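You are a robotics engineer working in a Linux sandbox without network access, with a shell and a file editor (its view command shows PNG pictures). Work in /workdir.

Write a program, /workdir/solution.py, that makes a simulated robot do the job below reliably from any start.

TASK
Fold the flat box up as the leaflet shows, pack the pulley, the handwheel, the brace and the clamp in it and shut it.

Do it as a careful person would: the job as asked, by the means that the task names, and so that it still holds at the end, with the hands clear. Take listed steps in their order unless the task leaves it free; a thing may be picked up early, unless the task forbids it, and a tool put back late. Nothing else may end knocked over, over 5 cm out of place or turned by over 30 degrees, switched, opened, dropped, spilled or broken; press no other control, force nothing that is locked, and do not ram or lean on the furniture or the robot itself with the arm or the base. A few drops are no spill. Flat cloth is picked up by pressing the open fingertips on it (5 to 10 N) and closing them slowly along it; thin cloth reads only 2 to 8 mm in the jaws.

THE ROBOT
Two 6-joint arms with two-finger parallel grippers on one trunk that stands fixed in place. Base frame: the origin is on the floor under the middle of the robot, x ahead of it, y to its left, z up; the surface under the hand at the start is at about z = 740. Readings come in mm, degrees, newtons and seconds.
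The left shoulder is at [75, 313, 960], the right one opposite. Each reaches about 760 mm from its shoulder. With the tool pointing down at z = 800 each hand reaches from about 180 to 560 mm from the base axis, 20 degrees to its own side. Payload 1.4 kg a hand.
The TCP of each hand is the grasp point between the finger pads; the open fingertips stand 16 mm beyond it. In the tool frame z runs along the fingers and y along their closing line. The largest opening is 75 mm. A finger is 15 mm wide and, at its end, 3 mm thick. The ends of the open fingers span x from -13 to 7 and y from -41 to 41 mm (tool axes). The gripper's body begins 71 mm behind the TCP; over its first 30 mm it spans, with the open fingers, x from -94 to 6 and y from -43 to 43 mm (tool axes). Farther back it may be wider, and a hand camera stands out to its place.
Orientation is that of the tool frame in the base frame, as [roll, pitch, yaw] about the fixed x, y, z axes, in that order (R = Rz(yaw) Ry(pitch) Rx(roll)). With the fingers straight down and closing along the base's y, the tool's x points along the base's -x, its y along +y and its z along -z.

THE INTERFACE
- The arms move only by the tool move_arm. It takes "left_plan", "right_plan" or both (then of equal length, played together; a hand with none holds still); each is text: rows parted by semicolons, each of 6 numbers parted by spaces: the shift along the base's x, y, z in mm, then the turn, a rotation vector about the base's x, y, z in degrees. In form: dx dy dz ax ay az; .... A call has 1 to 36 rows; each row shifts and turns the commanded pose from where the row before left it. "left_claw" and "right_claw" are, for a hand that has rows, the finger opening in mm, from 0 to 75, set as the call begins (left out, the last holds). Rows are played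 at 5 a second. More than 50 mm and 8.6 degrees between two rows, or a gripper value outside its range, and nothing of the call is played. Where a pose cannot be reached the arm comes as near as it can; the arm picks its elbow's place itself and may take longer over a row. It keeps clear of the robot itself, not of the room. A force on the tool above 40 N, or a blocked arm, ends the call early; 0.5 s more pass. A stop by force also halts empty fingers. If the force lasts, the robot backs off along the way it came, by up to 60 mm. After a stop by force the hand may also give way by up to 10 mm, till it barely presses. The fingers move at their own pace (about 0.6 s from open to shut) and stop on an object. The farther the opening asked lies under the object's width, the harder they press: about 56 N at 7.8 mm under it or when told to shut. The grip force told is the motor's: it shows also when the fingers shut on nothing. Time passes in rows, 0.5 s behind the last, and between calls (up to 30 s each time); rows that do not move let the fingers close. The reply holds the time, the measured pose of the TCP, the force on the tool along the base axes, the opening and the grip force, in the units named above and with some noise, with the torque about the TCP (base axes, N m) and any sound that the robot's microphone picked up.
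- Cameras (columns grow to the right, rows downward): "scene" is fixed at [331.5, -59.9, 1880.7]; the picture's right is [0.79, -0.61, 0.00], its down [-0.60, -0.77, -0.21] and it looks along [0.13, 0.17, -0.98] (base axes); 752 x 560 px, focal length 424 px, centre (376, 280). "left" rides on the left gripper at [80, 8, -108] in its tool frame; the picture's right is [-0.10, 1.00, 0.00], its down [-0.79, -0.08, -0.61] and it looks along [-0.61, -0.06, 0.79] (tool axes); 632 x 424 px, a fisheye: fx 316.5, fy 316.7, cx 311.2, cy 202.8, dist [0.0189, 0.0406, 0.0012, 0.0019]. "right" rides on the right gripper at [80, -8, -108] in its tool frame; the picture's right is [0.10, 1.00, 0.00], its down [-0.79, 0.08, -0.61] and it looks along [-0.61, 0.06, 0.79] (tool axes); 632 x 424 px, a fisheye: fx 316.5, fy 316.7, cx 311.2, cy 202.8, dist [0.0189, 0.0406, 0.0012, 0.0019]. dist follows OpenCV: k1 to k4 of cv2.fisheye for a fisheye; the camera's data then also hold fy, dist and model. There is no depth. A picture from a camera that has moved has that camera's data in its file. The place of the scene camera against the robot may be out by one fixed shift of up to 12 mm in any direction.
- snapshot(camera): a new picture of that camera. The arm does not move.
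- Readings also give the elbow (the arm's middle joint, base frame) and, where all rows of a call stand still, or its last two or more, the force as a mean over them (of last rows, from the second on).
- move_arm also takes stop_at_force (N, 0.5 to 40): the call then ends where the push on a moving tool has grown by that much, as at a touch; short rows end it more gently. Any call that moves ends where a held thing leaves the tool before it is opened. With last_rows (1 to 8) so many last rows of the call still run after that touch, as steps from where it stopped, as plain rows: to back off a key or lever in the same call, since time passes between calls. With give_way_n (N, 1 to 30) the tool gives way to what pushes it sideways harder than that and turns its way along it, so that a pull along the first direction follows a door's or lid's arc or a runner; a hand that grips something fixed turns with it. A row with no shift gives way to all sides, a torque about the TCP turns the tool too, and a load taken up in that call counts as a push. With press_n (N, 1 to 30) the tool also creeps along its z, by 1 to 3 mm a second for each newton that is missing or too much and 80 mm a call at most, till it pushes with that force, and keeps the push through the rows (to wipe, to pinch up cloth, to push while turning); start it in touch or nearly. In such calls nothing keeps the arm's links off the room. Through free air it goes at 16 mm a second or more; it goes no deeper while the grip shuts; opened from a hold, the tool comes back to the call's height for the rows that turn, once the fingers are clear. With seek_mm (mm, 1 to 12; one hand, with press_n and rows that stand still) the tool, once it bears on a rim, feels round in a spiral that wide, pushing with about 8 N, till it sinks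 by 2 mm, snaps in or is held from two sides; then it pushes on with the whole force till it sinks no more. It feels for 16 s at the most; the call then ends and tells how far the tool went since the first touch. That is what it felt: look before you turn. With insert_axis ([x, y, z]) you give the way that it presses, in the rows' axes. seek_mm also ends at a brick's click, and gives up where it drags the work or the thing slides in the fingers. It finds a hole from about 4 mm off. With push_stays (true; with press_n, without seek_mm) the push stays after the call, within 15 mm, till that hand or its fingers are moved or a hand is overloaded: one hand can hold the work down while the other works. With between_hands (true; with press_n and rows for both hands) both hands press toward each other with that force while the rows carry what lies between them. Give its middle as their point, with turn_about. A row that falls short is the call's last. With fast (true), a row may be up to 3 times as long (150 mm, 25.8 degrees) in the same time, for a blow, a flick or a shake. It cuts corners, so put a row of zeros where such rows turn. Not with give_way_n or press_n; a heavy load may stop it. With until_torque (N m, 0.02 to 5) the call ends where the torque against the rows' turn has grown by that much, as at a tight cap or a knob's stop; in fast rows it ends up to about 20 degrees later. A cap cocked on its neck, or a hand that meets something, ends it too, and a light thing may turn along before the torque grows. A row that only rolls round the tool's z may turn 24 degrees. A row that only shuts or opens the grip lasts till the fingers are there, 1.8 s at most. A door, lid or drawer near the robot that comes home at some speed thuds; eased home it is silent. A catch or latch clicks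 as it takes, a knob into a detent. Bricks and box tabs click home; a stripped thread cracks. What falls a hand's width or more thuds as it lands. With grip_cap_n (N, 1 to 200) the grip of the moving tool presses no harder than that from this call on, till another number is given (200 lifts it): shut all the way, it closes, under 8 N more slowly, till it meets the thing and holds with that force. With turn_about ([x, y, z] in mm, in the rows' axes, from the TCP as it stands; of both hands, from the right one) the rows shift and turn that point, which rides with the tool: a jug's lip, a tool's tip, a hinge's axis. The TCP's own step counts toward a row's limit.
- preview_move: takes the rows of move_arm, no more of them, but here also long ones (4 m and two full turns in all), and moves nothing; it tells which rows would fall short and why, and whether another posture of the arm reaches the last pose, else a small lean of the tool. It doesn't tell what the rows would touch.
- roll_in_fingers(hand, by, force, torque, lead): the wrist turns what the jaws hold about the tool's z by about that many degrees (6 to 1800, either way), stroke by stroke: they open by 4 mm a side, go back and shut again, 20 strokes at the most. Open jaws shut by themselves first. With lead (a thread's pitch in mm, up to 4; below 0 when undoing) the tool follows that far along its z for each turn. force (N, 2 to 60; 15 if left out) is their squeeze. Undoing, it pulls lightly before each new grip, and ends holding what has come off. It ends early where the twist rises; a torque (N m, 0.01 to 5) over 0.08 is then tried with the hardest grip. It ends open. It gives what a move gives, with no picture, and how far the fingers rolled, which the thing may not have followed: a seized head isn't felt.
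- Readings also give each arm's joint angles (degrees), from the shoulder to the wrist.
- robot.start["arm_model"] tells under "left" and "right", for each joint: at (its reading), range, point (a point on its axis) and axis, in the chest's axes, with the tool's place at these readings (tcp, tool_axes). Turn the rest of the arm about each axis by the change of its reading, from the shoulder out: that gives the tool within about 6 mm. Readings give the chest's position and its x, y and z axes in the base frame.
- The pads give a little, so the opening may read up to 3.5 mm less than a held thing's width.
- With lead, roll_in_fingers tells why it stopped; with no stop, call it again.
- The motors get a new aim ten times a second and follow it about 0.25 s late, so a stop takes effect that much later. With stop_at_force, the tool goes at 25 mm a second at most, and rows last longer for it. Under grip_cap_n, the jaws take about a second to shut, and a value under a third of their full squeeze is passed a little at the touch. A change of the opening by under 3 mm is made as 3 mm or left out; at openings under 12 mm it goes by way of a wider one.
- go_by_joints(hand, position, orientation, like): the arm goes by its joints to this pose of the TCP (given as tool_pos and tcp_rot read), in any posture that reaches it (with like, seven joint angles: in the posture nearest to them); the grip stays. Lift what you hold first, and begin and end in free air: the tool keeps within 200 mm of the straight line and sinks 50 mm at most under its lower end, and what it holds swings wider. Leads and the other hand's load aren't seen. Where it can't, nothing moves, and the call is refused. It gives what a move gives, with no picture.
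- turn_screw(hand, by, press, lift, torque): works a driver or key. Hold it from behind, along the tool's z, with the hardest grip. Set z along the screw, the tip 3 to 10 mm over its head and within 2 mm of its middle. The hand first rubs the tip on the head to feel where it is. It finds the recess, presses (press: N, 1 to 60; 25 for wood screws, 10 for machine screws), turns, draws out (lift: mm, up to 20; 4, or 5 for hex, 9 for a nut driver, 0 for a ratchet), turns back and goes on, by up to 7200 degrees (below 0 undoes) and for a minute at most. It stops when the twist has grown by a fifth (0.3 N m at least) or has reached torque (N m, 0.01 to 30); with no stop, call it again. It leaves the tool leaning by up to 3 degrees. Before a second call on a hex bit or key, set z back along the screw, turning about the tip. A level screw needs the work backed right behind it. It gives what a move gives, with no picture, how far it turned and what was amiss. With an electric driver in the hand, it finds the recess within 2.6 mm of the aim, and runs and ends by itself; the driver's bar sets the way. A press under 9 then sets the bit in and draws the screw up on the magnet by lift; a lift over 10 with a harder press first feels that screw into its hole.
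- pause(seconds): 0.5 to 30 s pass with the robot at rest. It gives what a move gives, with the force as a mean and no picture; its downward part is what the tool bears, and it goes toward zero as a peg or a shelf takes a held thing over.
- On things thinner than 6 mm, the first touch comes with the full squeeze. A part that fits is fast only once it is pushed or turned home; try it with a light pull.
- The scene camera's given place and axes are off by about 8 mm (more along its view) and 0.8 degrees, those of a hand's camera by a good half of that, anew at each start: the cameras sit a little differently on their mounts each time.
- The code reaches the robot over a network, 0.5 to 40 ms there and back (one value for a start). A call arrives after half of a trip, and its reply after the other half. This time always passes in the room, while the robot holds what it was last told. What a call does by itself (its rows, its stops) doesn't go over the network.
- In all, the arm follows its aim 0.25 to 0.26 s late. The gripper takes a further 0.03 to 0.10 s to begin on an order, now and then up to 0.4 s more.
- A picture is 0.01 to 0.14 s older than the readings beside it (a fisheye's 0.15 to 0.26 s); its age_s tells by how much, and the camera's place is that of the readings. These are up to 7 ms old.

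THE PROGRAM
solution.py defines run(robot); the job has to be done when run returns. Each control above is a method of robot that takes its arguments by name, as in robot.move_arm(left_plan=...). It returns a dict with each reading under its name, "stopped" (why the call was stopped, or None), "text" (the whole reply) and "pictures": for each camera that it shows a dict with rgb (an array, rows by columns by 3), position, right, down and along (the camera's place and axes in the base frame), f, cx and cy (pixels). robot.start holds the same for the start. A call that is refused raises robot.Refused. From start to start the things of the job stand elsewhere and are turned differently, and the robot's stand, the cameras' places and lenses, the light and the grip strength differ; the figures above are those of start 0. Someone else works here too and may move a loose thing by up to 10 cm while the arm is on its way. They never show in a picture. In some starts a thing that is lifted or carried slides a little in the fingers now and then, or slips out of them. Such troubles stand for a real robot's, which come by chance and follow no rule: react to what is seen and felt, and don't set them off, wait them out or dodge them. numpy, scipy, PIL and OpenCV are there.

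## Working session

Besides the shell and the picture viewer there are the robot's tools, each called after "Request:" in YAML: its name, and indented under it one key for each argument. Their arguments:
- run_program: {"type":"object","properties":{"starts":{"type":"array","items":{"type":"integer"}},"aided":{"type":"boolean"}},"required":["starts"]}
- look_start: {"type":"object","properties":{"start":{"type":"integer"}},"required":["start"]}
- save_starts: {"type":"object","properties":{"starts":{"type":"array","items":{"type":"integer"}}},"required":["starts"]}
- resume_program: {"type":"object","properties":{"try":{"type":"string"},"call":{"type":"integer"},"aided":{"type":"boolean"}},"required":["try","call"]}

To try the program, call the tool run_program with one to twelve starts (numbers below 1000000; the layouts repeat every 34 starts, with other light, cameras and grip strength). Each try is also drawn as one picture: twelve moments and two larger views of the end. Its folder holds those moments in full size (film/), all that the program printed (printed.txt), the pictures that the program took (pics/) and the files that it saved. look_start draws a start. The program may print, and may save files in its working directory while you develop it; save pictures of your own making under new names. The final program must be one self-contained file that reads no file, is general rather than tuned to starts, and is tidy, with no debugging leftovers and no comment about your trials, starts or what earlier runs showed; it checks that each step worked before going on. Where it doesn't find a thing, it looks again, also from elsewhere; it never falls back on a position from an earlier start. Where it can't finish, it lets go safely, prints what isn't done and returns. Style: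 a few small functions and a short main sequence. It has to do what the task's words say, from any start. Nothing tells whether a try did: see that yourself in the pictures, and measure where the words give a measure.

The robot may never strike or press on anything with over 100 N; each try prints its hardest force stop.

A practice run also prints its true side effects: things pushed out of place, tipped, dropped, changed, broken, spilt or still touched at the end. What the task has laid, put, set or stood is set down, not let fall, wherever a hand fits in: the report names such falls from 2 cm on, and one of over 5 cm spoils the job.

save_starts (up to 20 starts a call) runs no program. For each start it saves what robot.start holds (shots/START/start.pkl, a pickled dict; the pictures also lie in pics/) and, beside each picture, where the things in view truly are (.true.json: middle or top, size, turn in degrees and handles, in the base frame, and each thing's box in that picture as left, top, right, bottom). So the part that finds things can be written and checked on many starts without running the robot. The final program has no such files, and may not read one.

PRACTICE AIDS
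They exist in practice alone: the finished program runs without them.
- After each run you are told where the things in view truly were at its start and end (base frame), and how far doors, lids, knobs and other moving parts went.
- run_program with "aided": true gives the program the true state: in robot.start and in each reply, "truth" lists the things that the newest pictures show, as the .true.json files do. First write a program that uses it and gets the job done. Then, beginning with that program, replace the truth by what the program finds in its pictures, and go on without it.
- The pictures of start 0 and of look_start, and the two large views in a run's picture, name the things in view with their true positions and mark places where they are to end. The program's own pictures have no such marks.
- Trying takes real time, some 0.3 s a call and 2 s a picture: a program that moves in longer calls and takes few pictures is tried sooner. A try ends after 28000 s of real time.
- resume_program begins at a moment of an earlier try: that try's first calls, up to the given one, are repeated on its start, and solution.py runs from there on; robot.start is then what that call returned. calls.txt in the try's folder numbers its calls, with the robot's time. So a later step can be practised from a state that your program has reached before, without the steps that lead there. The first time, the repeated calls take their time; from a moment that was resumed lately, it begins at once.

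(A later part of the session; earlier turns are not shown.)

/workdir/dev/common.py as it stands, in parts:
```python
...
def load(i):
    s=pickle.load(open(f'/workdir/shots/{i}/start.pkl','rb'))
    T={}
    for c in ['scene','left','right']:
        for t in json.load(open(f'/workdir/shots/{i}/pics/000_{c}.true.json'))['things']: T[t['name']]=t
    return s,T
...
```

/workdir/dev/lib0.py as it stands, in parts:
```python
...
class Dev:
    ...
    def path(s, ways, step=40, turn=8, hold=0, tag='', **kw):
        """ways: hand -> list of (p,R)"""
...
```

```bash
cd /workdir; cat dev/lib4.py; cat dev/e24.py; cat dev/mk.sh
```

```text
# panel: parent, point on hinge (flat coordinates), direction in which the panel extends
HINGE = {'front': ('floor', (0, -84), (0, -1)), 'top': ('front', (0, -132.5), (0, -1)), 'inner': ('top', (0, -139), (0, -1)),
         'back': ('floor', (0, 84), (0, 1)), 'lid': ('back', (0, 132), (0, 1)), 'flap': ('lid', (0, 290), (0, 1))}
for s_, n_ in ((1, 'R'), (-1, 'L')):
    HINGE.update({'side' + n_: ('floor', (96.5 * s_, 0), (s_, 0)), 'wing' + n_: ('lid', (93.5 * s_, 200), (s_, 0)),
                  'fear' + n_: ('side' + n_, (120 * s_, -81), (0, -1)), 'bear' + n_: ('side' + n_, (120 * s_, 81), (0, 1))})
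TRUE = {'front': 'front wall', 'top': 'wall top', 'inner': 'inner wall', 'back': 'back wall', 'lid': 'lid', 'flap': 'lid flap', 'sideR': 'right side', 'sideL': 'left side',
        'wingR': 'right lid wing', 'wingL': 'left lid wing', 'fearR': 'right front ear', 'fearL': 'left front ear', 'bearR': 'right back ear', 'bearL': 'left back ear'}
def folds(d):
    T = things(d); return {k: T['flat box ' + v]['now'] for k, v in TRUE.items() if 'flat box ' + v in T}
def frame(B, name, A):
    """(origin, R): flat coordinates (z=0 at mid thickness) -> base"""
    if name == 'floor': return B(0, 0, 1.5), B.R
    par, H, u = HINGE[name]; o, R = frame(B, par, A); H = np.r_[H, 0]
    Q = rot(np.cross(np.r_[u, 0], Z), A.get(name, 0))
    return o + R @ (H - Q @ H), R @ Q
def grip(h, B, name, A, pt, ax, k, F=(0, 0, 0), back=0, tiltn=0):
    """face grip with the fingertips at flat point pt, tool z along in-plane direction ax (deg), closing along k*normal"""
    o, R = frame(B, name, A); z = rot(Z, ax) @ X; y = k * Z
    T = R @ rot(np.cross(z, Z), tiltn) @ np.c_[np.cross(y, z), y, z]
    return at(h, o + R @ np.r_[pt, 0][:3] - back * T[:, 2] + 1.5 * Z, T, F)
def hold_front(d, B, h='left', lean=40, x=0, F=12):
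    R = rot(B.R[:, 0], lean) @ flip(tool(B.yaw), h)
    P = lambda y, z, f=0: at(h, B(x, y, z), R, -f * Z)
    transit(d, h, P(-50, 75), 0); mv(d, h, [P(-10, 25), P(-10, 3)] + [P(-10, 3, F * k / 3) for k in (1, 2, 3)], step=10, tag='pin')
def pin_wall(d, B, h='left', lean=40, F=12):
    R = rot(B.R[:, 0], lean) @ flip(tool(B.yaw + 90), h)
    P = lambda z, f=0: at(h, B(0, -80, z), R, -f * Z)
    transit(d, h, P(80), 60); mv(d, h, [P(52)] + [P(52, F * k / 3) for k in (1, 2, 3)], step=10, tag='pin')
    return lambda: mv(d, h, [P(52), P(110)], step=15, tag=' up ')
def best_of(h, options, poses):
    S = [(min(margin(h, poses(*o)), 8) - i * .01, o) for i, o in enumerate(options)]; m, o = max(S); say('   choose', o, 'margin', round(m)); return o
def pin_floor(d, B, h='left', lean=40, F=14, y=-15):
    R = rot(B.R[:, 0], lean) @ flip(tool(B.yaw + 90), h)
    P = lambda y, z, f=0: at(h, B(0, y, z), R, -f * Z)
    transit(d, h, P(y - 10, 75), 60); mv(d, h, [P(y, 3)] + [P(y, 3, F * k / 3) for k in (1, 2, 3)], step=10, tag='pin')
    return lambda: mv(d, h, [P(y, 3), P(y - 20, 90)], step=15, tag=' up ')
def wing(d, B, h, sx, top=155):
    n = 'wingR' if sx > 0 else 'wingL'; d.snap('scene'); A = {**d.F, **folds(d)}; d.F = A; w0 = A[n]
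    G = lambda k, ax, g, w, back=0, a=None: grip(h, B, n, {**A, 'back': A['back'] + g, n: w}, (sx * 119, 252), ax, k, back=back)
    k, ax, g = best_of(h, [(k, ax, g) for g in (0, 10, -10, 20, 30) for ax in (-90, -100, -80, -110, -70) for k in (1, -1)], lambda k, ax, g: [G(k, ax, 0, w0, 45), G(k, ax, 0, 92, 45)] + [G(k, ax, g, w) for w in np.linspace(w0, top, 5)])
    transit(d, h, G(k, ax, 0, w0, 45), 50, z=930); mv(d, h, [G(k, ax, 0, w0)], step=14, tag=' up '); mv(d, h, [G(k, ax, 0, w0)], 0, hold=3, tag='grip')
    mv(d, h, [G(k, ax, g, w) for w in np.linspace(w0, top, 16)], hold=1, tag='twist'); wait(d); d.snap('scene'); say(folds(d))
    mv(d, h, [G(k, ax, g * (w - 92) / (top - 92), w) for w in np.linspace(top, 92, 8)], tag=' up ')
    mv(d, h, [G(k, ax, 0, 92), G(k, ax, 0, 92, 45)], 24, step=15, tag='off')
def scissor(d, h, hx, hy, ang, L, z0=60, lam=22, F=16, wend=17, extra=((12, 14),)):
    B = Box(d); u = rot(Z, ang) @ B.R[:, 0]; v = np.cross(Z, u); H = B(hx, hy, 0); a = L + 6
    def P(k, lean, z, phi, w, f=0):
        R0 = rot(u, lean) @ tool(B.yaw + ang + k); s = np.sign(R0[:, 1] @ u)
        return at(h, H - a * u + z * Z, rot(v, -phi) @ R0, -f * Z, y=-s * w / 2)
    o = best_of(h, [(k, l) for l in (0, 10, -10, 20, -20) for k in (90, -90)], lambda *o: [P(*o, z0, 0, 75), P(*o, 3, lam, 50, F), P(*o, 3, lam, 17, F)])
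    transit(d, h, P(*o, z0, 0, 75), 75)
    mv(d, h, [P(*o, 10, 0, 75), P(*o, 3, 0, 75)] + [P(*o, 3, 0, 75, F * k / 3) for k in (1, 2, 3)], step=10, tag='pin')
    for phi, w in ((0, 63), (5, a + 7), (lam, a + 4), (lam, a - 6), (lam, a - 16), (lam, wend), *extra):
        mv(d, h, [P(*o, 3, phi, w, F)], w, step=4, turn=5, tag='sc')
    wait(d); d.snap('scene'); say(folds(d))
    for phi, w in ((lam, 35), (lam, 55), (0, 70)): mv(d, h, [P(*o, 3, phi, w, F / 2)], w, step=8, tag=' up ')
    mv(d, h, [P(*o, 3, 0, 70), P(*o, z0 + 10, 0, 70)], step=12, tag='off')
def bite(d, hx, hy, ang, L, name, h='right', F=21):
    B = Box(d); u = rot(Z, ang) @ B.R[:, 0]; H = B(hx, hy, 0); v = np.cross(Z, u); yaw = B.yaw + ang
    def pose(x, z, phi, y, fx=0, fz=0, yf=None):
        R = rot(v, -phi) @ R0; F = fx * u + fz * Z
        return cmd_of(h, tip(H + x * u + (z - .5) * Z + .11 * F, R, s * y), R, F, (0, s * (y if yf is None else yf), 16))
    opts = []
    for lean in (0, -10, 10, -20, 20, -30, 30):
        for k in (90, -90):
            R0 = rot(u, lean) @ tool(yaw + k); s = np.sign(R0[:, 1] @ u); a = L - 71
            m = margin(h, [pose(a, 15, -5, -37.5), pose(a, 3, 22, -30, -2, -F)])
            opts.append((min(m, 5) - abs(lean) / 30 + m / 1e3, m, lean, k, R0, s))
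    _, m, lean, k, R0, s = max(opts, key=lambda o: o[0]); say(name, 'margin', round(m), 'lean', lean, k)
    W = lambda: d.last[h + '_gripper_width']; G = lambda: d.last[h + '_grip_force']
    def finger(y):
        p, R = true_of(h, *d.pose(h)); return (p + R @ [0, s * y * W() / 2, 16] - H) @ u
    def go(poses, claw=None, **k):
        Dev.show = lambda *a: None; mv(d, h, poses, claw, **k); Dev.show = show
        if d.last['stopped']: say(d.n, d.last['stopped'][:70])
    st = lambda: '%.0f/%.0f/%.0f/%.0f/%.0f' % (finger(-1), W(), G(), d.last[h + '_contact_force'][2], folds(d).get(name, -9))
    def pinned(phi, w, fx=-7): return pose(a, z, phi, -w / 2, fx, -F)
    def level(): return z - np.clip((F + 3 - d.last[h + '_contact_force'][2]) / 3, -2, 2)
    gap, phi, z = 3.5, -4, 3
    transit(d, h, pose(L + gap, 20, phi, 37.5), 75); d.snap(h)
    for attempt in range(5):
        x = L + gap; a = x - 75
        go([pose(x, 15, phi, 37.5), pose(x, 4, phi, 37.5), pose(x, 0, phi, 37.5, 0, -2)] + [pose(a, 3, phi, -37.5, 0, -f, -22) for f in (9, 16)], step=6); a0, b0 = finger(-1), finger(1)
        go([pose(a, 3, phi, -(75 - j) / 2, -1, -16, -26) for j in np.linspace(0, 7, 9)], 55, grip_cap_n=10); say('  pinch', st())
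        if G() > 4: break
        if b0 - finger(1) < 8: phi += 1.2; gap -= 1
        else: phi -= 1; gap += 2
        go([pose(a, 3, -2, -30, 0, -6), pose(a, 3, -2, -30), pose(a, 20, -2, -37.5)], 75, grip_cap_n=200, step=8)
    a = finger(-1) + 1; out = []
    def step(p, dw, claw, cap, fx, n=4):
        nonlocal phi, z
        w = W(); go([pinned(phi + (p - phi) * j, w - dw * j, fx) for j in np.linspace(0, 1, n + 1)[1:]], np.clip(w - claw, 0, 75), grip_cap_n=cap); phi = p; z = level(); out.append(st())
    for k, p in enumerate((4, 10, 16)):
        step(p, 1, (5, 8)[k % 2], 15, -7)
        if G() < 2 or d.last['stopped']: break
    wait(d); out.append(st())
    go([pinned(phi - 6, 70, -2), pose(a, 3, phi - 8, -37.5), pose(a, 25, 0, -37.5)], 75, grip_cap_n=200, step=8); out.append(st()); say('  lift', *out)
def push(d, hx, hy, ang, L, name, h='right', lam=15, top=115, H0=6):
    B = Box(d); u = rot(Z, ang) @ B.R[:, 0]; H = B(hx, hy, 1.5); v = np.cross(Z, u); th0 = folds(d)[name]
    def P(k, lean, lam, th, f=0, out=0, dz=0):
        R0 = rot(u, lean) @ tool(B.yaw + ang + k); s = np.sign(R0[:, 1] @ u); t = np.radians(th)
        phi = np.interp(th, [0, 45, 90, 120], [-lam, -lam, -5, 5]); R = rot(v, -phi) @ R0
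        e = H + L * (np.cos(t) * u + np.sin(t) * Z) + (1.5 + out) * u
        deep = np.interp(th, [0, 30, 90, 120], [0, 14, 14, 12]); p = e + deep * R[:, 2] + dz * Z
        if th > 90: p = H + (L - 13) * (np.cos(t) * u + np.sin(t) * Z) + 1.5 * u
        p[2] = max(p[2], 742.5)
        return at(h, p, R, -f * u, y=s * 25)
    o = best_of(h, [(k, l, m) for m in (lam, 10, 5) for l in (0, 10, -10, 20, -20) for k in (90, -90)], lambda *o: [P(*o, th0, 0, 10, 30), P(*o, th0), P(*o, top, 5)])
    transit(d, h, P(*o, th0, 0, 10, 25), 50); mv(d, h, [P(*o, th0, 0, 10, -8), P(*o, th0, 0, 0, -8)], step=10, tag='down')
    mv(d, h, [P(*o, th0, H0, 0, -8)], step=8, tag='load')
    for ths in ((20, 30), (45, 60), (75, 90, 100, top)): mv(d, h, [P(*o, t, H0) for t in ths if t > th0], step=4, turn=4, tag='push')
    wait(d); mv(d, h, [P(*o, 90), P(*o, 55), P(*o, 55, 0, 0, 45)], step=12, tag='off')
def pin_at(d, h, x, y, lean, F=20, ang=90):
    B = Box(d); R = rot(B.R[:, 0], lean) @ flip(tool(B.yaw + ang), h); P = lambda z, f=0: at(h, B(x, y, z), R, -f * Z)
    transit(d, h, P(75), 70); mv(d, h, [P(10), P(3)] + [P(3, F * k / 3) for k in (1, 2, 3)], step=10, tag='pin')
    return lambda: mv(d, h, [P(3), P(80)], step=15, tag=' up ')

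def lidpt(a, b, s, off=4):
    a, g = np.radians([a, a + b]); return 84 + 48 * np.cos(a) + s * np.cos(g) + off * np.sin(g), 1.5 + 48 * np.sin(a) + s * np.sin(g) - off * np.cos(g)
def close_lid(d, h='right', x=45):
    B = look(d); A = folds(d); G0 = hold_side(d, B, 'left', 1, -50, 45); mv(d, 'left', [G0(0, (0, 0, -15))], step=8, tag='hold'); B = look(d); f = A['flap']
    G = lambda k, ax, a, b, back=0: grip(h, B, 'flap', dict(back=a, lid=b, flap=f - (a + b) / 8), (20, 305), ax, k, back=back)
    o = best_of(h, [(k, ax) for ax in (-90, -100, -80, -110, -70) for k in (1, -1)], lambda *o: [G(*o, 0, 0, 50), G(*o, 25, 22), G(*o, 10, 10, 50)])
    transit(d, h, G(*o, 0, 0, 50), 30); mv(d, h, [G(*o, 0, 0)], step=14, tag=' up '); mv(d, h, [G(*o, 0, 0)], 0, hold=3, tag='grip')
    mv(d, h, [G(*o, 25 * t, 22 * t) for t in np.linspace(0, 1, 7)], hold=1, tag='raise'); wait(d)
    mv(d, h, [G(*o, 18, 15), G(*o, 11, 10)], tag=' up '); mv(d, h, [G(*o, 11, 10), G(*o, 11, 10, 50)], 30, step=14, tag='off')
    def P(k, t, y, z, lean, fy=0, fz=0): return at(h, B(x, y, z), rot(B.R[:, 1], t) @ rot(B.R[:, 0], -lean) @ tool(B.yaw + k), B.R @ [0, fy, fz])
    o = best_of(h, [(k, t) for t in (0, 10, 20, 30) for k in (0, 180)], lambda *o: [P(*o, 330, 90, 50), P(*o, 320, 12, 55), P(*o, *lidpt(60, 45, 130), 50), P(*o, *lidpt(90, 20, 38), 60), P(*o, *lidpt(90, 90, 60), 30)])
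    transit(d, h, P(*o, 335, 90, 50), 0); mv(d, h, [P(*o, 330, 14, 55), P(*o, 255, 14, 55)], step=14, tag='under')
    mv(d, h, [P(*o, *lidpt(a, .8 * a, 130), 55, -1.5 * np.sin(np.radians(1.8 * a)), 1) for a in range(20, 61, 8)], step=14, tag='sweep')
    mv(d, h, [P(*o, *lidpt(a, b, s), 58, -f) for a, b, s, f in ((65, 35, 100, 2), (75, 25, 70, 3), (85, 20, 45, 5), (90, 25, 38, 7))], step=10, hold=1, tag='slide'); d.snap('scene'); say(folds(d))
    d.o = o; return P, o, G0
def remember(d):
    look0 = d.snap
    def snap(cam, tag=''):
        old = things(d); r = look0(cam); d.last['truth'] = list({**old, **things(d)}.values()); return r
    d.snap = snap
def shut(d, h='right', x=0):
    B = look(d); A = folds(d); a0, b0 = A['back'], A['lid']
    R = rot(B.R[:, 0], 45) @ flip(tool(B.yaw + 90), 'left'); Q = lambda y, z, f=0: at('left', B(0, y, z), R, -f * Z)
    transit(d, 'left', Q(-125, 60), 75); mv(d, 'left', [Q(-100, 12), Q(-94, 6), Q(-94, 6, 5), Q(-94, 6, 10)], step=10, tag='fence')
    def P(k, t, y, z, lean, fy=0, fz=0): return at(h, B(x, y, z), rot(B.R[:, 1], t) @ rot(B.R[:, 0], -lean) @ tool(B.yaw + k), B.R @ [0, fy, fz])
    y0, z0 = lidpt(a0, b0, 135)
    o = best_of(h, [(k, t) for t in (0, 10, 20, 30) for k in (0, 180)], lambda *o: [P(*o, y0 + 70, z0 + 20, 55), P(*o, *lidpt(75, 10, 105), 55), P(*o, *lidpt(90, 20, 38), 58), P(*o, *lidpt(90, 90, 60), 30)])
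    transit(d, h, P(*o, y0 + 70, z0 + 20, 55), 0); mv(d, h, [P(*o, y0 + 20, z0, 55)], step=14, tag='behind')
    mv(d, h, [P(*o, *lidpt(a, b, s), 58, -f) for a, b, s, f in ((a0, b0, 135, 0), (57, max(b0, 5), 105, 1), (60, max(b0, 6), 60, 1), (65, max(b0, 7), 25, 2), (78, max(b0, 8), 25, 4), (90, 14, 28, 5), (90, 25, 36, 6))], step=10, hold=1, tag='slide'); B = look(d)
    for b, lean, fy, fz in ((35, 55, -6, -3), (45, 52, -6, -4), (55, 48, -6, -5), (65, 44, -5, -6), (73, 40, -5, -6), (81, 36, -4, -7), (90, 32, -3, -9)):
        mv(d, h, [P(*o, *lidpt(90, b, 42), lean, fy, fz)], step=4, hold=1, tag='fold')
    d.snap('left'); say(folds(d)); return P, o, Q
def remember(d):
    note = d.note
    def note2(rep, tag=''):
        old = things(d); note(rep, tag); d.last['truth'] = list({**old, **things(d)}.values())
    d.note = note2
def raise_lid(d, h='right', top=70):
    B = look(d); A = folds(d); up = pin_floor(d, B); B = look(d); f = A['flap']
    G = lambda k, ax, g, back=0: grip(h, B, 'flap', dict(back=.8 * g, lid=.2 * g, flap=f), (0, 305), ax, k, back=back)
    o = best_of(h, [(k, ax) for ax in (-90, -100, -80, -110, -70) for k in (1, -1)], lambda *o: [G(*o, 0, 50), G(*o, top), G(*o, top / 2, 50)])
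    transit(d, h, G(*o, 0, 50), 30); mv(d, h, [G(*o, 0)], step=14, tag=' up '); mv(d, h, [G(*o, 0)], 0, hold=3, tag='grip')
    mv(d, h, [G(*o, top * t) for t in np.linspace(0, 1, 9)], hold=1, tag='raise'); wait(d)
    mv(d, h, [G(*o, top * .75), G(*o, top / 2)], tag=' up '); mv(d, h, [G(*o, top / 2), G(*o, top / 2, 50)], 30, step=14, tag='off'); up(); home(d, 'left'); home(d, h)
def shut(d, h='right', x=0):
    B = look(d); A = folds(d); a0, b0 = A['back'], A['lid']
    def Q(y, z, lean, w=0, fy=0, fz=0):
        R = rot(B.R[:, 0], lean) @ flip(tool(B.yaw), 'left'); s = np.sign(R[:, 1] @ B.R[:, 1])
        return at('left', B(0, y, z), R, B.R @ [0, fy, fz], y=s * w / 2)
    transit(d, 'left', Q(-125, 60, 45), 0); mv(d, 'left', [Q(-100, 12, 45), Q(-92, 3, 45), Q(-92, 3, 45, 0, 0, -5), Q(-92, 3, 45, 0, 0, -10)], step=10, tag='fence')
    def P(k, t, y, z, lean, fy=0, fz=0): return at(h, B(x, y, z), rot(B.R[:, 1], t) @ rot(B.R[:, 0], -lean) @ tool(B.yaw + k), B.R @ [0, fy, fz])
    y0, z0 = lidpt(a0, b0, 135)
    o = best_of(h, [(k, t) for t in (0, 10, 20, 30) for k in (0, 180)], lambda *o: [P(*o, y0 + 70, z0 + 20, 55), P(*o, *lidpt(75, 10, 105), 55), P(*o, *lidpt(90, 20, 38), 58), P(*o, *lidpt(90, 90, 60), 30)])
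    transit(d, h, P(*o, y0 + 70, z0 + 20, 55), 0); mv(d, h, [P(*o, y0 + 20, z0, 55)], step=14, tag='behind')
    mv(d, h, [P(*o, *lidpt(a, b, s), 58, -f) for a, b, s, f in ((a0, b0, 135, 0), (57, max(b0, 5), 105, 1), (60, max(b0, 6), 60, 1), (65, max(b0, 7), 25, 2), (78, max(b0, 8), 25, 4), (90, 14, 28, 5), (90, 25, 36, 6))], step=10, hold=1, tag='slide'); B = look(d); need(folds(d)['back'] > 80, 'back')
< truncated lines 174-181 >
...z, lean, 75, f, -2)], h: [P(*o, 88, 38, 50, -max(f, 1))]}, step=6, hold=1, tag='die')
    d.snap('scene'); B = look(d); say(folds(d))
    need(folds(d)['flap'] > 93, 'flap'); mv(d, 'left', [Q(2, 68, 3, 75, 7, -3), Q(0, 60, 2, 75, 6, -5)], step=4, hold=1, tag='tuck')
    d.path({'left': [Q(-25, 62, 0, 75, -1, -4)], h: [P(*o, 88, 38, 50, -1)]}, step=6, tag='out')
    mv(d, 'left', [Q(-30, 50, 0, 75, 0, -8), Q(-30, 47, 0, 75, 0, -12)], step=4, hold=1, tag='home!'); wait(d); look(d); say(folds(d))
    mv(d, 'left', [Q(-30, 52, 0, 75), Q(-30, 110, 0, 75)], step=8, tag='off'); mv(d, h, [P(*o, 120, 45, 50), P(*o, 140, 120, 40)], step=12, tag='off')
    home(d, 'left'); home(d, h); look(d); say(folds(d)); wait(d, 30); d.snap('scene'); say(folds(d))
class Fail(Exception): pass
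def need(ok, what):
    if not ok: say('FAIL', what); raise Fail(what)
def stand_lid(d, h='right', x=0):
    B = look(d); up = pin_floor(d, B, y=-22, lean=45); B = look(d)
    def P(k, t, y, z, lean, fy=0, fz=0): return at(h, B(x, y, z), rot(B.R[:, 1], t) @ rot(B.R[:, 0], -lean) @ tool(B.yaw + k), B.R @ [0, fy, fz])
    o = best_of(h, [(k, t) for t in (0, 10, 20, 30) for k in (0, 180)], lambda *o: [P(*o, 350, 60, 50), P(*o, 330, 6, 55), P(*o, *lidpt(75, 10, 105), 55), P(*o, *lidpt(90, 20, 38), 58)])
    transit(d, h, P(*o, 350, 60, 50), 0); mv(d, h, [P(*o, 335, 7, 55), P(*o, 302, 7, 55), P(*o, 300, 7, 55, -2)], step=14, tag='under')
    mv(d, h, [P(*o, *lidpt(a, b, s), 55, -f) for a, b, s, f in ((8, 0, 163, 2), (18, 0, 158, 2), (30, 2, 145, 2), (45, 4, 132, 1))], step=10, tag='rise')
    mv(d, h, [P(*o, *lidpt(a, b, s), 55, -f) for a, b, s, f in ((60, 7, 120, 1), (75, 10, 105, 2), (85, 15, 75, 3), (90, 20, 55, 4), (90, 35, 55, 5))], step=10, hold=1, tag='slide'); wait(d)
    mv(d, h, [P(*o, *lidpt(a, b, s), 55) for a, b, s in ((80, 12, 70), (65, 8, 110), (52, 6, 135))] + [P(*o, 290, 140, 50)], step=14, tag='back'); up(); home(d, 'left'); home(d, h); look(d); say(folds(d))
def shut(d, h='right', x=0):
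    B = look(d); A = folds(d); a0, b0 = A['back'], A['lid']
    def Q(y, z, lean, w=0, fy=0, fz=0):
        R = rot(B.R[:, 0], lean) @ flip(tool(B.yaw), 'left'); s = np.sign(R[:, 1] @ B.R[:, 1])
        return at('left', B(0, y, z), R, B.R @ [0, fy, fz], y=s * w / 2)
    transit(d, 'left', Q(-45, 70, 42), 0); mv(d, 'left', [Q(-10, 15, 42), Q(-8, 3, 42), Q(-8, 3, 42, 0, 0, -7), Q(-8, 3, 42, 0, 0, -14)], step=10, tag='pin')
    def P(k, t, y, z, lean, fy=0, fz=0): return at(h, B(x, y, z), rot(B.R[:, 1], t) @ rot(B.R[:, 0], -lean) @ tool(B.yaw + k), B.R @ [0, fy, fz])
    y0, z0 = lidpt(a0, b0, 135)
    o = best_of(h, [(k, t) for t in (0, 10, 20, 30) for k in (0, 180)], lambda *o: [P(*o, y0 + 70, z0 + 20, 55), P(*o, *lidpt(75, 10, 105), 55), P(*o, *lidpt(90, 20, 38), 58), P(*o, *lidpt(90, 90, 60), 30)])
    transit(d, h, P(*o, y0 + 70, z0 + 20, 55), 0); mv(d, h, [P(*o, y0 + 20, z0, 55)], step=14, tag='behind')
    mv(d, h, [P(*o, *lidpt(a, b, s), 55, -f) for a, b, s, f in ((a0, b0, 135, 0), (60, 10, 120, 1), (75, 12, 100, 2), (85, 15, 70, 3), (90, 20, 48, 4), (90, 30, 42, 5))], step=10, hold=1, tag='slide'); B = look(d); need(folds(d)['back'] > 80, 'back')
    mv(d, h, [P(*o, *lidpt(90, b, 42), lean, fy, fz) for b, lean, fy, fz in ((35, 55, -5, -3), (45, 52, -5, -4), (52, 50, -3, -5))], step=4, hold=1, tag='fold'); d.snap('scene'); say(folds(d)); d.snap('left')
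    d.path({'left': [Q(-8, 3, 42), Q(-30, 30, 42), Q(-85, 75, 45), Q(-135, 90, 45)], h: [P(*o, *lidpt(90, 54, 42), 50, -1, -5)]}, step=14, tag='leave'); B = look(d); say(folds(d))
    mv(d, h, [P(*o, *lidpt(88, b, 42), 50, 0, -5) for b in (60, 70)], step=4, hold=1, tag='fold')
    B = look(d); say(folds(d))
    mv(d, 'left', [Q(-135, 120, 40), Q(-100, 150, 30)], step=20, tag=' up ')
    mv(d, 'left', [Q(-50, 135, 28, 75), Q(-47, 99, 28, 75, 0, -1.5)], 75, step=10, tag='take')
    mv(d, h, [P(*o, 60, 80, 50), P(*o, 110, 70, 50), P(*o, 105, 38, 50)], step=14, tag='round'); B = look(d); say(folds(d))
    need(folds(d)['lid'] > 60, 'lid'); mv(d, h, [P(*o, 90, 38, 50, -1)], step=8, tag='rear')
    for y, z, lean, f in ((-40, 93, 8, 0), (-20, 84, 5, 1), (-8, 80, 5, 4), (4, 76, 5, 7)):
        d.path({'left': [Q(y, z, lean, 75, f, -2)], h: [P(*o, 88, 38, 50, -max(f, 1))]}, step=6, hold=1, tag='die')
    d.snap('scene'); B = look(d); say(folds(d))
    need(folds(d)['flap'] > 93, 'flap'); mv(d, 'left', [Q(2, 68, 3, 75, 7, -3), Q(0, 60, 2, 75, 6, -5)], step=4, hold=1, tag='tuck')
    d.path({'left': [Q(-25, 62, 0, 75, -1, -4)], h: [P(*o, 88, 38, 50, -1)]}, step=6, tag='out')
    mv(d, 'left', [Q(-30, 50, 0, 75, 0, -8), Q(-30, 47, 0, 75, 0, -12)], step=4, hold=1, tag='home!'); wait(d); look(d); say(folds(d))
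    mv(d, 'left', [Q(-30, 52, 0, 75), Q(-30, 110, 0, 75)], step=8, tag='off'); mv(d, h, [P(*o, 120, 45, 50), P(*o, 140, 120, 40)], step=12, tag='off')
    home(d, 'left'); home(d, h); look(d); say(folds(d)); wait(d, 30); d.snap('scene'); say(folds(d))
def shut(d, h='right', x=0):
    B = look(d); A = folds(d); a0, b0 = A['back'], A['lid']
    def Q(y, z, lean, w=0, fy=0, fz=0):
        R = rot(B.R[:, 0], lean) @ flip(tool(B.yaw), 'left'); s = np.sign(R[:, 1] @ B.R[:, 1])
        return at('left', B(0, y, z), R, B.R @ [0, fy, fz], y=-s * w / 2)
    transit(d, 'left', Q(-45, 70, 36), 0); mv(d, 'left', [Q(-5, 15, 36), Q(-3, 3, 36), Q(-3, 3, 36, 0, 0, -6), Q(-3, 3, 36, 0, 0, -12)], step=10, tag='pin')
    def P(k, t, y, z, lean, fy=0, fz=0):
        R = rot(B.R[:, 1], t) @ rot(B.R[:, 0], -lean) @ tool(B.yaw + k); s = np.sign(R[:, 1] @ B.R[:, 1])
        return at(h, B(x, y, z), R, B.R @ [0, fy, fz], y=-s * 37.5)
    y0, z0 = lidpt(a0, b0, 135)
    o = best_of(h, [(k, t) for t in (0, 10, 20, 30) for k in (0, 180)], lambda *o: [P(*o, y0 + 60, z0 + 10, 50), P(*o, *lidpt(75, 10, 105), 50), P(*o, *lidpt(90, 20, 48), 50), P(*o, *lidpt(90, 70, 50), 45)])
    transit(d, h, P(*o, y0 + 60, z0 + 10, 50), 75); mv(d, h, [P(*o, y0 + 20, z0, 50)], step=14, tag='behind')
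    mv(d, h, [P(*o, *lidpt(a, b, s), 50, -f) for a, b, s, f in ((a0, b0, 135, 0), (60, 10, 120, 1), (75, 12, 100, 2), (85, 15, 70, 3), (90, 20, 52, 4), (90, 30, 50, 4))], step=10, hold=1, tag='slide'); B = look(d); need(folds(d)['back'] > 80, 'back')
    mv(d, h, [P(*o, *lidpt(90, b, 50), lean, fy, fz) for b, lean, fy, fz in ((35, 50, -4, -2), (45, 48, -3, -3), (52, 46, -2, -4))], step=4, hold=1, tag='fold'); d.snap('scene'); say(folds(d))
    d.path({'left': [Q(-3, 3, 36), Q(-25, 33, 36), Q(-75, 75, 40), Q(-135, 90, 40)], h: [P(*o, *lidpt(90, 54, 50), 45, -1, -4)]}, step=14, tag='leave'); B = look(d); say(folds(d))
    mv(d, h, [P(*o, *lidpt(90, 66, 52), 43, 0, -4)], step=4, hold=1, tag='fold')
    B = look(d); say(folds(d)); w = 32
    mv(d, 'left', [Q(-135, 125, 35, w), Q(-95, 125, 35, w)], w, step=20, tag=' up ')
    mv(d, 'left', [Q(-95, 87, 35, w, 0, -1)], step=8, hold=1, tag='take'); d.snap('left')
    for y, z, f in ((-82, 83, 2), (-72, 79, 4), (-66, 77, 5)):
        d.path({'left': [Q(y, z, 35, w, f, -1)], h: [P(*o, *lidpt(90, 66, 52), 43, -f, -2)]}, step=6, hold=1, tag='die')
    B = look(d); say(folds(d))
    need(folds(d)['flap'] > 95, 'flap')
    d.path({'left': [Q(-67, 65, 35, w, 4, -2), Q(-68, 52, 35, w, 4, -3), Q(-70, 49, 35, w, 3, -6)], h: [P(*o, *lidpt(90, 80, 52), 38, -4, -3)]}, step=4, hold=1, tag='tuck'); d.snap('scene'); say(folds(d))
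    mv(d, h, [P(*o, *lidpt(90, 86, 52), 34, -2, -10)], step=4, hold=1, tag='press')
    d.path({'left': [Q(-90, 70, 35, w), Q(-110, 95, 35, w)], h: [P(*o, *lidpt(90, 88, 52), 34, 0, -12)]}, step=6, tag='out'); B = look(d); say(folds(d))
    mv(d, 'left', [Q(-60, 85, 30), Q(-58, 53, 30), Q(-58, 51, 30, 0, 0, -12)], 0, step=8, hold=1, tag='home!'); wait(d); look(d); say(folds(d))
    mv(d, h, [P(*o, 33, 60, 34), P(*o, 80, 120, 40)], step=12, tag='off'); mv(d, 'left', [Q(-58, 55, 30), Q(-90, 110, 30)], step=8, tag='off')
    home(d, 'left'); home(d, h); look(d); say(folds(d)); wait(d, 30); d.snap('scene'); say(folds(d))
def pin1(d, h, x, y, lean=45, F=24):
    B = Box(d); R = rot(B.R[:, 0], lean) @ flip(tool(B.yaw), h); P = lambda z, f=0: at(h, B(x, y, z), R, -f * Z)
    transit(d, h, P(75), 0); mv(d, h, [P(10), P(3)] + [P(3, F * k / 3) for k in (1, 2, 3)], step=10, tag='pin')
    return lambda: mv(d, h, [P(3), P(80)], step=15, tag=' up ')
def crease(d, hx, hy, ang, L, name, lean, h='right', lam=15, H0=7, hold=0):
    B = Box(d); u = rot(Z, ang) @ B.R[:, 0]; H = B(hx, hy, 1.5); v = np.cross(Z, u)
    def P(k, lean, lam, th, f=0, out=0, dz=0, fz=0):
        R0 = rot(B.R[:, 0], -lean) @ tool(B.yaw + ang + k); s = np.sign(R0[:, 1] @ u); t = np.radians(th)
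        phi = np.interp(th, [0, 45, 90, 120], [-lam, -lam, -5, 0]); R = rot(v, -phi) @ R0
        r = L - np.interp(th, [0, 20, 60, 90, 180], [0, 0, 4, 11, 13]); e = np.cos(t) * u + np.sin(t) * Z
        p = H + r * e + 1.5 * (np.sin(t) * u - np.cos(t) * Z) + out * u + dz * Z
        if th < 90: p = H + L * e + 1.5 * u + (np.interp(th, [0, 30, 90], [1.5, 4, 11])) * R[:, 2] + out * u + dz * Z
        return at(h, p, R, -f * u + fz * Z, y=s * 25)
    o = best_of(h, [(k, lean, m) for m in (lam, 10, 5, 0) for k in (90, -90)], lambda *o: [P(*o, 0, 0, 10, 30), P(*o, 0), P(*o, 120, 5)])
    transit(d, h, P(*o, 0, 0, 10, 25), 50); mv(d, h, [P(*o, 0, 0, 10, 3), P(*o, 0, 0, 10, 0, -4)], step=8, tag='down')
    mv(d, h, [P(*o, 0, 3, 0, 0, -3), P(*o, 0, H0 + 2, 0, 0, -2)], step=8, hold=1, tag='load')
    for ths in ((5, 10), (20, 30), (45, 60), (75, 90, 105)): mv(d, h, [P(*o, t, H0, fz=2 * (t < 50)) for t in ths], step=4, turn=4, tag='push'); d.snap('scene'); say('   ', folds(d).get(name), Box(d).c[:2], round(Box(d).yaw, 1))
    need(folds(d)[name] > 50, name)
    mv(d, h, [P(*o, t, f, fz=fz) for t, f, fz in ((120, H0 - 1, -2), (135, H0 - 2, -4), (150, 3, -6), (165, 1, -8), (172, 0, -12))], step=4, turn=4, tag='over'); d.snap('scene'); say('   ', folds(d).get(name))
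    if hold: wait(d, hold)
    mv(d, h, [P(*o, 150), P(*o, 120), P(*o, 90), P(*o, 70), P(*o, 70, 0, 0, 45)], step=12, tag='off'); d.snap('scene'); say('   ', folds(d).get(name))
def crease(d, hx, hy, ang, L, name, lean, h='right', lam=12, H0=7, hold=0, F=18):
    B = Box(d); u = rot(Z, ang) @ B.R[:, 0]; H = B(hx, hy, 0); v = np.cross(Z, u); yaw = B.yaw + ang
    def pose(x, z, phi, y, fx=0, fz=0, yf=None):
        R = rot(v, -phi) @ R0; F = fx * u + fz * Z
        return cmd_of(h, tip(H + x * u + (z - .5) * Z + .11 * F, R, s * y), R, F, (0, s * (y if yf is None else yf), 16))
    opts = []
    for m in (lam, 8, 4, 0):
        for k in (90, -90):
            R0 = rot(B.R[:, 0], -lean) @ tool(yaw + k); s = np.sign(R0[:, 1] @ u); a = L - 71
            g = margin(h, [pose(a, 15, -5, -37.5), pose(a, 3, 22, -30, -2, -F), pose(L, 20, -m, 30, -5), pose(-30, 10, 0, 30)])
            opts.append((min(g, 5) + m / 100, g, m, R0, s))
    _, g, lam, R0, s = max(opts, key=lambda o: o[0]); say(name, 'margin', round(g), 'lam', lam)
    W = lambda: d.last[h + '_gripper_width']; G = lambda: d.last[h + '_grip_force']
    def finger(y):
        p, R = true_of(h, *d.pose(h)); q = p + R @ [0, s * y * W() / 2, 16] - H; return np.array([q @ u, q[2]])
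    def go(poses, claw=None, **k):
        Dev.show = lambda *a: None; mv(d, h, poses, claw, **k); Dev.show = show
        if d.last['stopped']: say(d.n, d.last['stopped'][:70])
    def st(): d.snap('scene'); return '%s w%.0f g%.0f fz%.0f th%.0f |' % (finger(1).round(), W(), G(), d.last[h + '_contact_force'][2], folds(d).get(name, -9))
    def pinned(phi, w, fx=-7): return pose(a, z, phi, -w / 2, fx, -F)
    def level(): return z - np.clip((F + 3 - d.last[h + '_contact_force'][2]) / 3, -2, 2)
    gap, phi, z = 3.5, -4, 3
    transit(d, h, pose(L + gap, 20, phi, 37.5), 75)
    for attempt in range(5):
        x = L + gap; a = x - 75
        go([pose(x, 15, phi, 37.5), pose(x, 4, phi, 37.5), pose(x, 0, phi, 37.5, 0, -2)] + [pose(a, 3, phi, -37.5, 0, -f, -22) for f in (9, 16)], step=6); b0 = finger(1)[0]
        go([pose(a, 3, phi, -(75 - j) / 2, -1, -16, -26) for j in np.linspace(0, 7, 9)], 55, grip_cap_n=10); say('  pinch', st())
        if G() > 4: break
        if b0 - finger(1)[0] < 8: phi += 1.2; gap -= 1
        else: phi -= 1; gap += 2
        go([pose(a, 3, -2, -30, 0, -6), pose(a, 3, -2, -30), pose(a, 20, -2, -37.5)], 75, grip_cap_n=200, step=8)
    a = finger(-1)[0] + 1; out = []
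    def step(p, dw, claw, cap, fx, n=4):
        nonlocal phi, z
        w = W(); go([pinned(phi + (p - phi) * j, w - dw * j, fx) for j in np.linspace(0, 1, n + 1)[1:]], np.clip(w - claw, 0, 75), grip_cap_n=cap); phi = p; z = level(); out.append(st())
    for k, p in enumerate((4, 10, 14)):
        step(p, 1, (5, 8)[k % 2], 15, -7)
        if G() < 2 or d.last['stopped']: break
    say('  lift', *out); out = []; w = W(); x0, z0 = finger(1)
    go([pose(x0, z0, 14, w / 2, -H0 - 1, -6, -w / 2), pose(x0, z0, 8, w / 2, -H0, 0), pose(x0 - 1, z0 + 2, -lam, w / 2, -H0, 2)], w, step=4, turn=4); out.append(st()); w = W()
    def P(th, f=0, fz=0, up=0):
        t = np.radians(th); phi = np.interp(th, [0, 45, 90, 120], [-lam, -lam, -min(lam, 5), 0]); r = L - np.interp(th, [25, 45, 90, 180], [0, 4, 11, 13])
        if th < 90: x, z = L * np.cos(t) + 1.5, 1.5 + L * np.sin(t) - np.interp(th, [25, 45, 90], [3, 8, 11]); x -= np.tan(np.radians(-phi)) * 8
        else: x, z = r * np.cos(t) + 1.5 * np.sin(t), 1.5 + r * np.sin(t) - 1.5 * np.cos(t)
        return pose(x, z + up, phi, w / 2, -f, fz)
    for ths in ((35, 45), (60, 75), (90, 105)): go([P(t, H0, 2 * (t < 50)) for t in ths], step=4, turn=4); out.append(st())
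    say('  push', *out, Box(d).c[:2], Box(d).yaw); out = []
    need(folds(d)[name] > 50, name)
    for seg in (((120, H0 - 1, -2), (135, H0 - 2, -4)), ((150, 3, -6), (165, 1, -8), (172, 0, -12))): go([P(*a) for a in seg], step=4, turn=4); out.append(st())
    if hold: wait(d, hold)
    go([P(150), P(120), P(90), P(70), P(70, up=45)], step=12); out.append(st()); say('  over', *out, Box(d).c[:2], Box(d).yaw)
def run(robot):
    d = Dev(robot); d.resume('057_start5', 288); d.B = B = Box(d); B = look(d); h = 'left'
    def P(y, z, lean, w=0, fy=0, fz=0, x=0):
        R = rot(B.R[:, 0], lean) @ flip(tool(B.yaw), h); s = np.sign(R[:, 1] @ B.R[:, 1])
        return at(h, B(x, y, z), R, B.R @ [0, fy, fz], y=s * w / 2)
    mv(d, h, [P(-76, 17, -3, 10)], 0, grip_cap_n=14, hold=3, tag='ease')
    mv(d, h, [P(-76, 14, 0, 10, 0, -8), P(-76, 10, 2, 10, 0, -14)], step=3, hold=2, tag='down'); say([l for l in d.last['text'].split('\n') if 'heard' in l or 'ound' in l])
    mv(d, h, [P(-76, 10, 0, 10, 0, 0)], 0, grip_cap_n=200, hold=3, tag='pinch')
    d.snap('left'); say(angles(d))
    mv(d, h, [P(-61, 16, 0, 40)], 40, hold=3, tag='open')
    mv(d, h, [P(-61, 90, 0, 40)], tag='up'); home(d, h); mv(d, 'right', [d.cmd['right']], 40, hold=2, tag=' up '); d.by('right', 90 * Z); home(d, 'right'); look(d); say(angles(d))
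    d.save()
cd /workdir; cat dev/lib0.py dev/lib1.py dev/lib2.py dev/lib3.py dev/lib4.py "$@" > solution.py
```

View /workdir/start0/pics/000_scene.png

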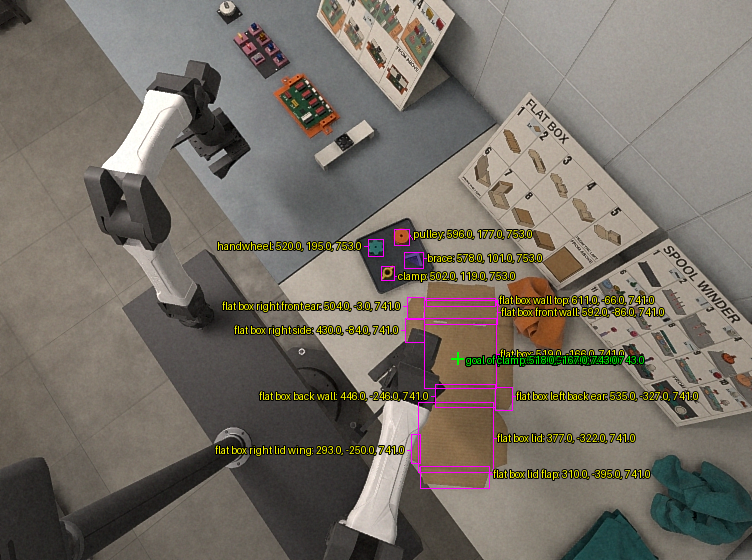

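```bash
cd /workdir; cat dev/common.py; cat dev/v3.py; ls dev/shots/5 dev/shots/5/pics 2>/dev/null || ls shots/5 shots/5/pics; python3 - <<'E'
import sys; sys.path.insert(0,'dev')
from common import *
s,t=load(5)
for k in t if isinstance(t,list) else t.values():
    print(k)
E
```

```text
import pickle, json, numpy as np, cv2
def load(i):
    s=pickle.load(open(f'/workdir/shots/{i}/start.pkl','rb'))
    T={}
    for c in ['scene','left','right']:
        for t in json.load(open(f'/workdir/shots/{i}/pics/000_{c}.true.json'))['things']: T[t['name']]=t
    return s,T
def project(cam,P):
    P=np.asarray(P,float)
    d=P-np.asarray(cam['position'],float)
    x=d@np.asarray(cam['right']);y=d@np.asarray(cam['down']);z=d@np.asarray(cam['along'])
    if 'dist' in cam:
        r=np.hypot(x,y)+1e-9; th=np.arctan2(r,z); k=cam['dist']; t2=th*th
        td=th*(1+t2*(k[0]+t2*(k[1]+t2*(k[2]+t2*k[3]))))
        return np.stack([cam['cx']+cam['f']*td*x/r,cam['cy']+cam['fy']*td*y/r],-1)
    return np.stack([cam['cx']+cam['f']*x/z,cam['cy']+cam['f']*y/z],-1)
def topview(cam,x0=100,x1=850,y0=-750,y1=500,z=742,s=1.0):
    xs=np.arange(x1,x0,-1/s); ys=np.arange(y1,y0,-1/s)
    X,Y=np.meshgrid(xs,ys,indexing='ij')
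    uv=project(cam,np.stack([X,Y,np.full_like(X,z)],-1)).astype(np.float32)
    return cv2.remap(cam['rgb'],uv[...,0],uv[...,1],cv2.INTER_CUBIC)
def loadpic(f):
    c=json.load(open(f[:-4]+'.json')); c['rgb']=cv2.imread(f)[:,:,::-1].copy()
    for k in ('position','right','down','along'): c[k]=np.array(c[k],float)
    return c
def boxview(cam,c,yaw,x0=-170,x1=170,y0=-210,y1=350,s=3,z=743):
    xs=np.arange(x0,x1,1/s); ys=np.arange(y0,y1,1/s)
    Yb,Xb=np.meshgrid(ys,xs)
    a=np.radians(yaw)
    P=np.stack([c[0]+Xb*np.cos(a)-Yb*np.sin(a),c[1]+Xb*np.sin(a)+Yb*np.cos(a),np.full_like(Xb,z)],-1)
    uv=project(cam,P).astype(np.float32)
    return cv2.remap(cam['rgb'],uv[...,0],uv[...,1],cv2.INTER_CUBIC)[:,:,::-1].copy()
import sys, glob, time; sys.path.insert(0,'dev')
from common import load, loadpic
for f in ('a_math','b_box','c_vision'): exec(open(f'src/{f}.py').read())
np.set_printoptions(precision=1, suppress=True, linewidth=200)
for F in ([3,.8,16],[6,1.6,16],[6.5,1.6,16],[5.5,1.8,16]):
    print(F,[ (Picture('right',load(0)[0]['pictures']['right']).pixels(MOUNT['right'][1]@((np.array(F)+37.5*Y)*[1,fg,1]-MOUNT['right'][0]))) for fg in (1,-1)])
FINGERTIP=np.array([6,1.6,16.])
for r,tr in (('007_start5',(483,-30,173.7)),('007_start6',(456,-202,162))):
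    b=Belief(); fs=sorted(glob.glob(f'runs/{r}/pics/*.png'))[3:]
    pic=b.picture('scene',loadpic(fs[0])); b.search([pic],range(0,360,3)); print(b.fit(pic),b.x[:3]-tr)
    for f in fs[1:]:
        h=f.split('_')[-1][:-4]; t=time.time(); pic=b.picture(h,loadpic(f)); n=b.fit_fingertips(pic,75) if h!='scene' and pic.fingertip(np.array([395,170])) is not None else 0
        c0=b.camera(pic); sh=b.fit(pic); c1=b.camera(pic)
        print(f[-13:-4],n,'%.2f'%sh,c1[0]-c0[0],rotvec(c1[1].T@c0[1]),'%.1f'%(time.time()-t)) if r[-1]=='6' else 0
    print(r,b.x[:3]-tr,b.x[SCENE]); 
    for h in SIDE: print(h,b.x[ARM[h]]); print('  sd',np.sqrt(np.diag(b.P))[ARM[h]])
shots/5:
pics
start.pkl

shots/5/pics:
000_left.json
000_left.png
000_left.true.json
000_right.json
000_right.png
000_right.true.json
000_scene.json
000_scene.png
000_scene.true.json
{'name': 'flat box', 'centre': [483.0, -30.0, 741.0], 'size': [193.0, 168.0, 3.0], 'yaw': 174.0, 'tilt': 0, 'foot_top_z': [740.0, 743.0], 'box': [233, 156, 374, 272]}
{'name': 'pulley', 'centre': [395.0, 237.0, 753.0], 'size': [42.0, 42.0, 18.0], 'yaw': 27.0, 'tilt': 0, 'foot_top_z': [744.0, 762.0], 'box': [479, 171, 512, 203]}
{'name': 'flat box inside', 'top': [483.0, -31.0, 743.0], 'size': [166.0, 131.0], 'yaw': 174.0}
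{'name': 'handwheel', 'centre': [465.0, 272.0, 753.0], 'size': [44.0, 40.0, 18.0], 'yaw': 37.0, 'tilt': 0, 'foot_top_z': [744.0, 762.0], 'box': [481, 210, 510, 239]}
{'name': 'brace', 'centre': [360.0, 306.0, 753.0], 'size': [40.0, 40.0, 18.0], 'yaw': 19.0, 'tilt': 0, 'foot_top_z': [744.0, 762.0], 'box': [526, 150, 563, 188]}
{'name': 'clamp', 'centre': [429.0, 342.0, 753.0], 'size': [46.0, 26.0, 18.0], 'yaw': 52.0, 'tilt': 0, 'foot_top_z': [744.0, 762.0], 'box': [530, 197, 550, 220]}
{'name': 'order tray', 'centre': [412.0, 289.0, 745.0], 'size': [170.0, 170.0, 11.0], 'yaw': 27.0, 'tilt': 0, 'foot_top_z': [740.0, 751.0], 'box': [457, 120, 573, 250]}
{'name': 'flat box right side', 'centre': [363.0, -16.0, 741.0], 'moves': 'turns', 'axis': [0.11, 0.99, 0.0], 'pivot': [387.0, -19.0, 741.0], 'now': 0.0, 'shut_open': [90.0, 0.0], 'box': [236, 120, 383, 175]}
{'name': 'flat box right back ear', 'centre': [351.0, -123.0, 741.0], 'handles': [[353.0, -144.0, 741.0]], 'moves': 'turns', 'axis': [-0.99, 0.11, 0.0], 'pivot': [353.0, -96.0, 741.0], 'now': 0.0, 'shut_open': [90.0, 0.0], 'box': [189, 117, 239, 156]}
{'name': 'flat box right front ear', 'centre': [375.0, 93.0, 741.0], 'handles': [[382.0, 115.0, 741.0]], 'moves': 'turns', 'axis': [0.99, -0.11, 0.0], 'pivot': [371.0, 64.0, 741.0], 'now': -0.0, 'shut_open': [90.0, 0.0], 'box': [371, 142, 426, 180]}
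{'name': 'flat box right lid wing', 'centre': [349.0, -230.0, 741.0], 'handles': [[334.0, -240.0, 741.0]], 'moves': 'turns', 'axis': [0.11, 0.99, 0.0], 'pivot': [368.0, -229.0, 741.0], 'now': 0.0, 'shut_open': [90.0, 0.0], 'box': [86, 107, 193, 161]}
{'name': 'flat box inner wall', 'centre': [501.0, 132.0, 741.0], 'handles': [[503.0, 147.0, 741.0]], 'moves': 'turns', 'axis': [0.99, -0.11, 0.0], 'pivot': [498.0, 108.0, 741.0], 'now': 0.0, 'shut_open': [90.0, 0.0], 'box': [370, 183, 442, 274]}
{'name': 'flat box back wall', 'centre': [471.0, -137.0, 741.0], 'moves': 'turns', 'axis': [-0.99, 0.11, 0.0], 'pivot': [474.0, -113.0, 741.0], 'now': -0.0, 'shut_open': [90.0, 0.0], 'box': [194, 150, 236, 262]}
{'name': 'flat box wall top', 'centre': [498.0, 105.0, 741.0], 'moves': 'turns', 'axis': [0.99, -0.11, 0.0], 'pivot': [498.0, 102.0, 741.0], 'now': -0.0, 'shut_open': [90.0, 0.0], 'box': [366, 182, 414, 273]}
{'name': 'flat box front wall', 'centre': [495.0, 78.0, 741.0], 'moves': 'turns', 'axis': [0.99, -0.11, 0.0], 'pivot': [492.0, 54.0, 741.0], 'now': -0.0, 'shut_open': [90.0, 0.0], 'box': [338, 175, 410, 275]}
{'name': 'flat box lid', 'centre': [459.0, -240.0, 741.0], 'moves': 'turns', 'axis': [-0.99, 0.11, 0.0], 'pivot': [468.0, -161.0, 741.0], 'now': 0.0, 'shut_open': [90.0, 0.0], 'box': [81, 134, 200, 249]}
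```

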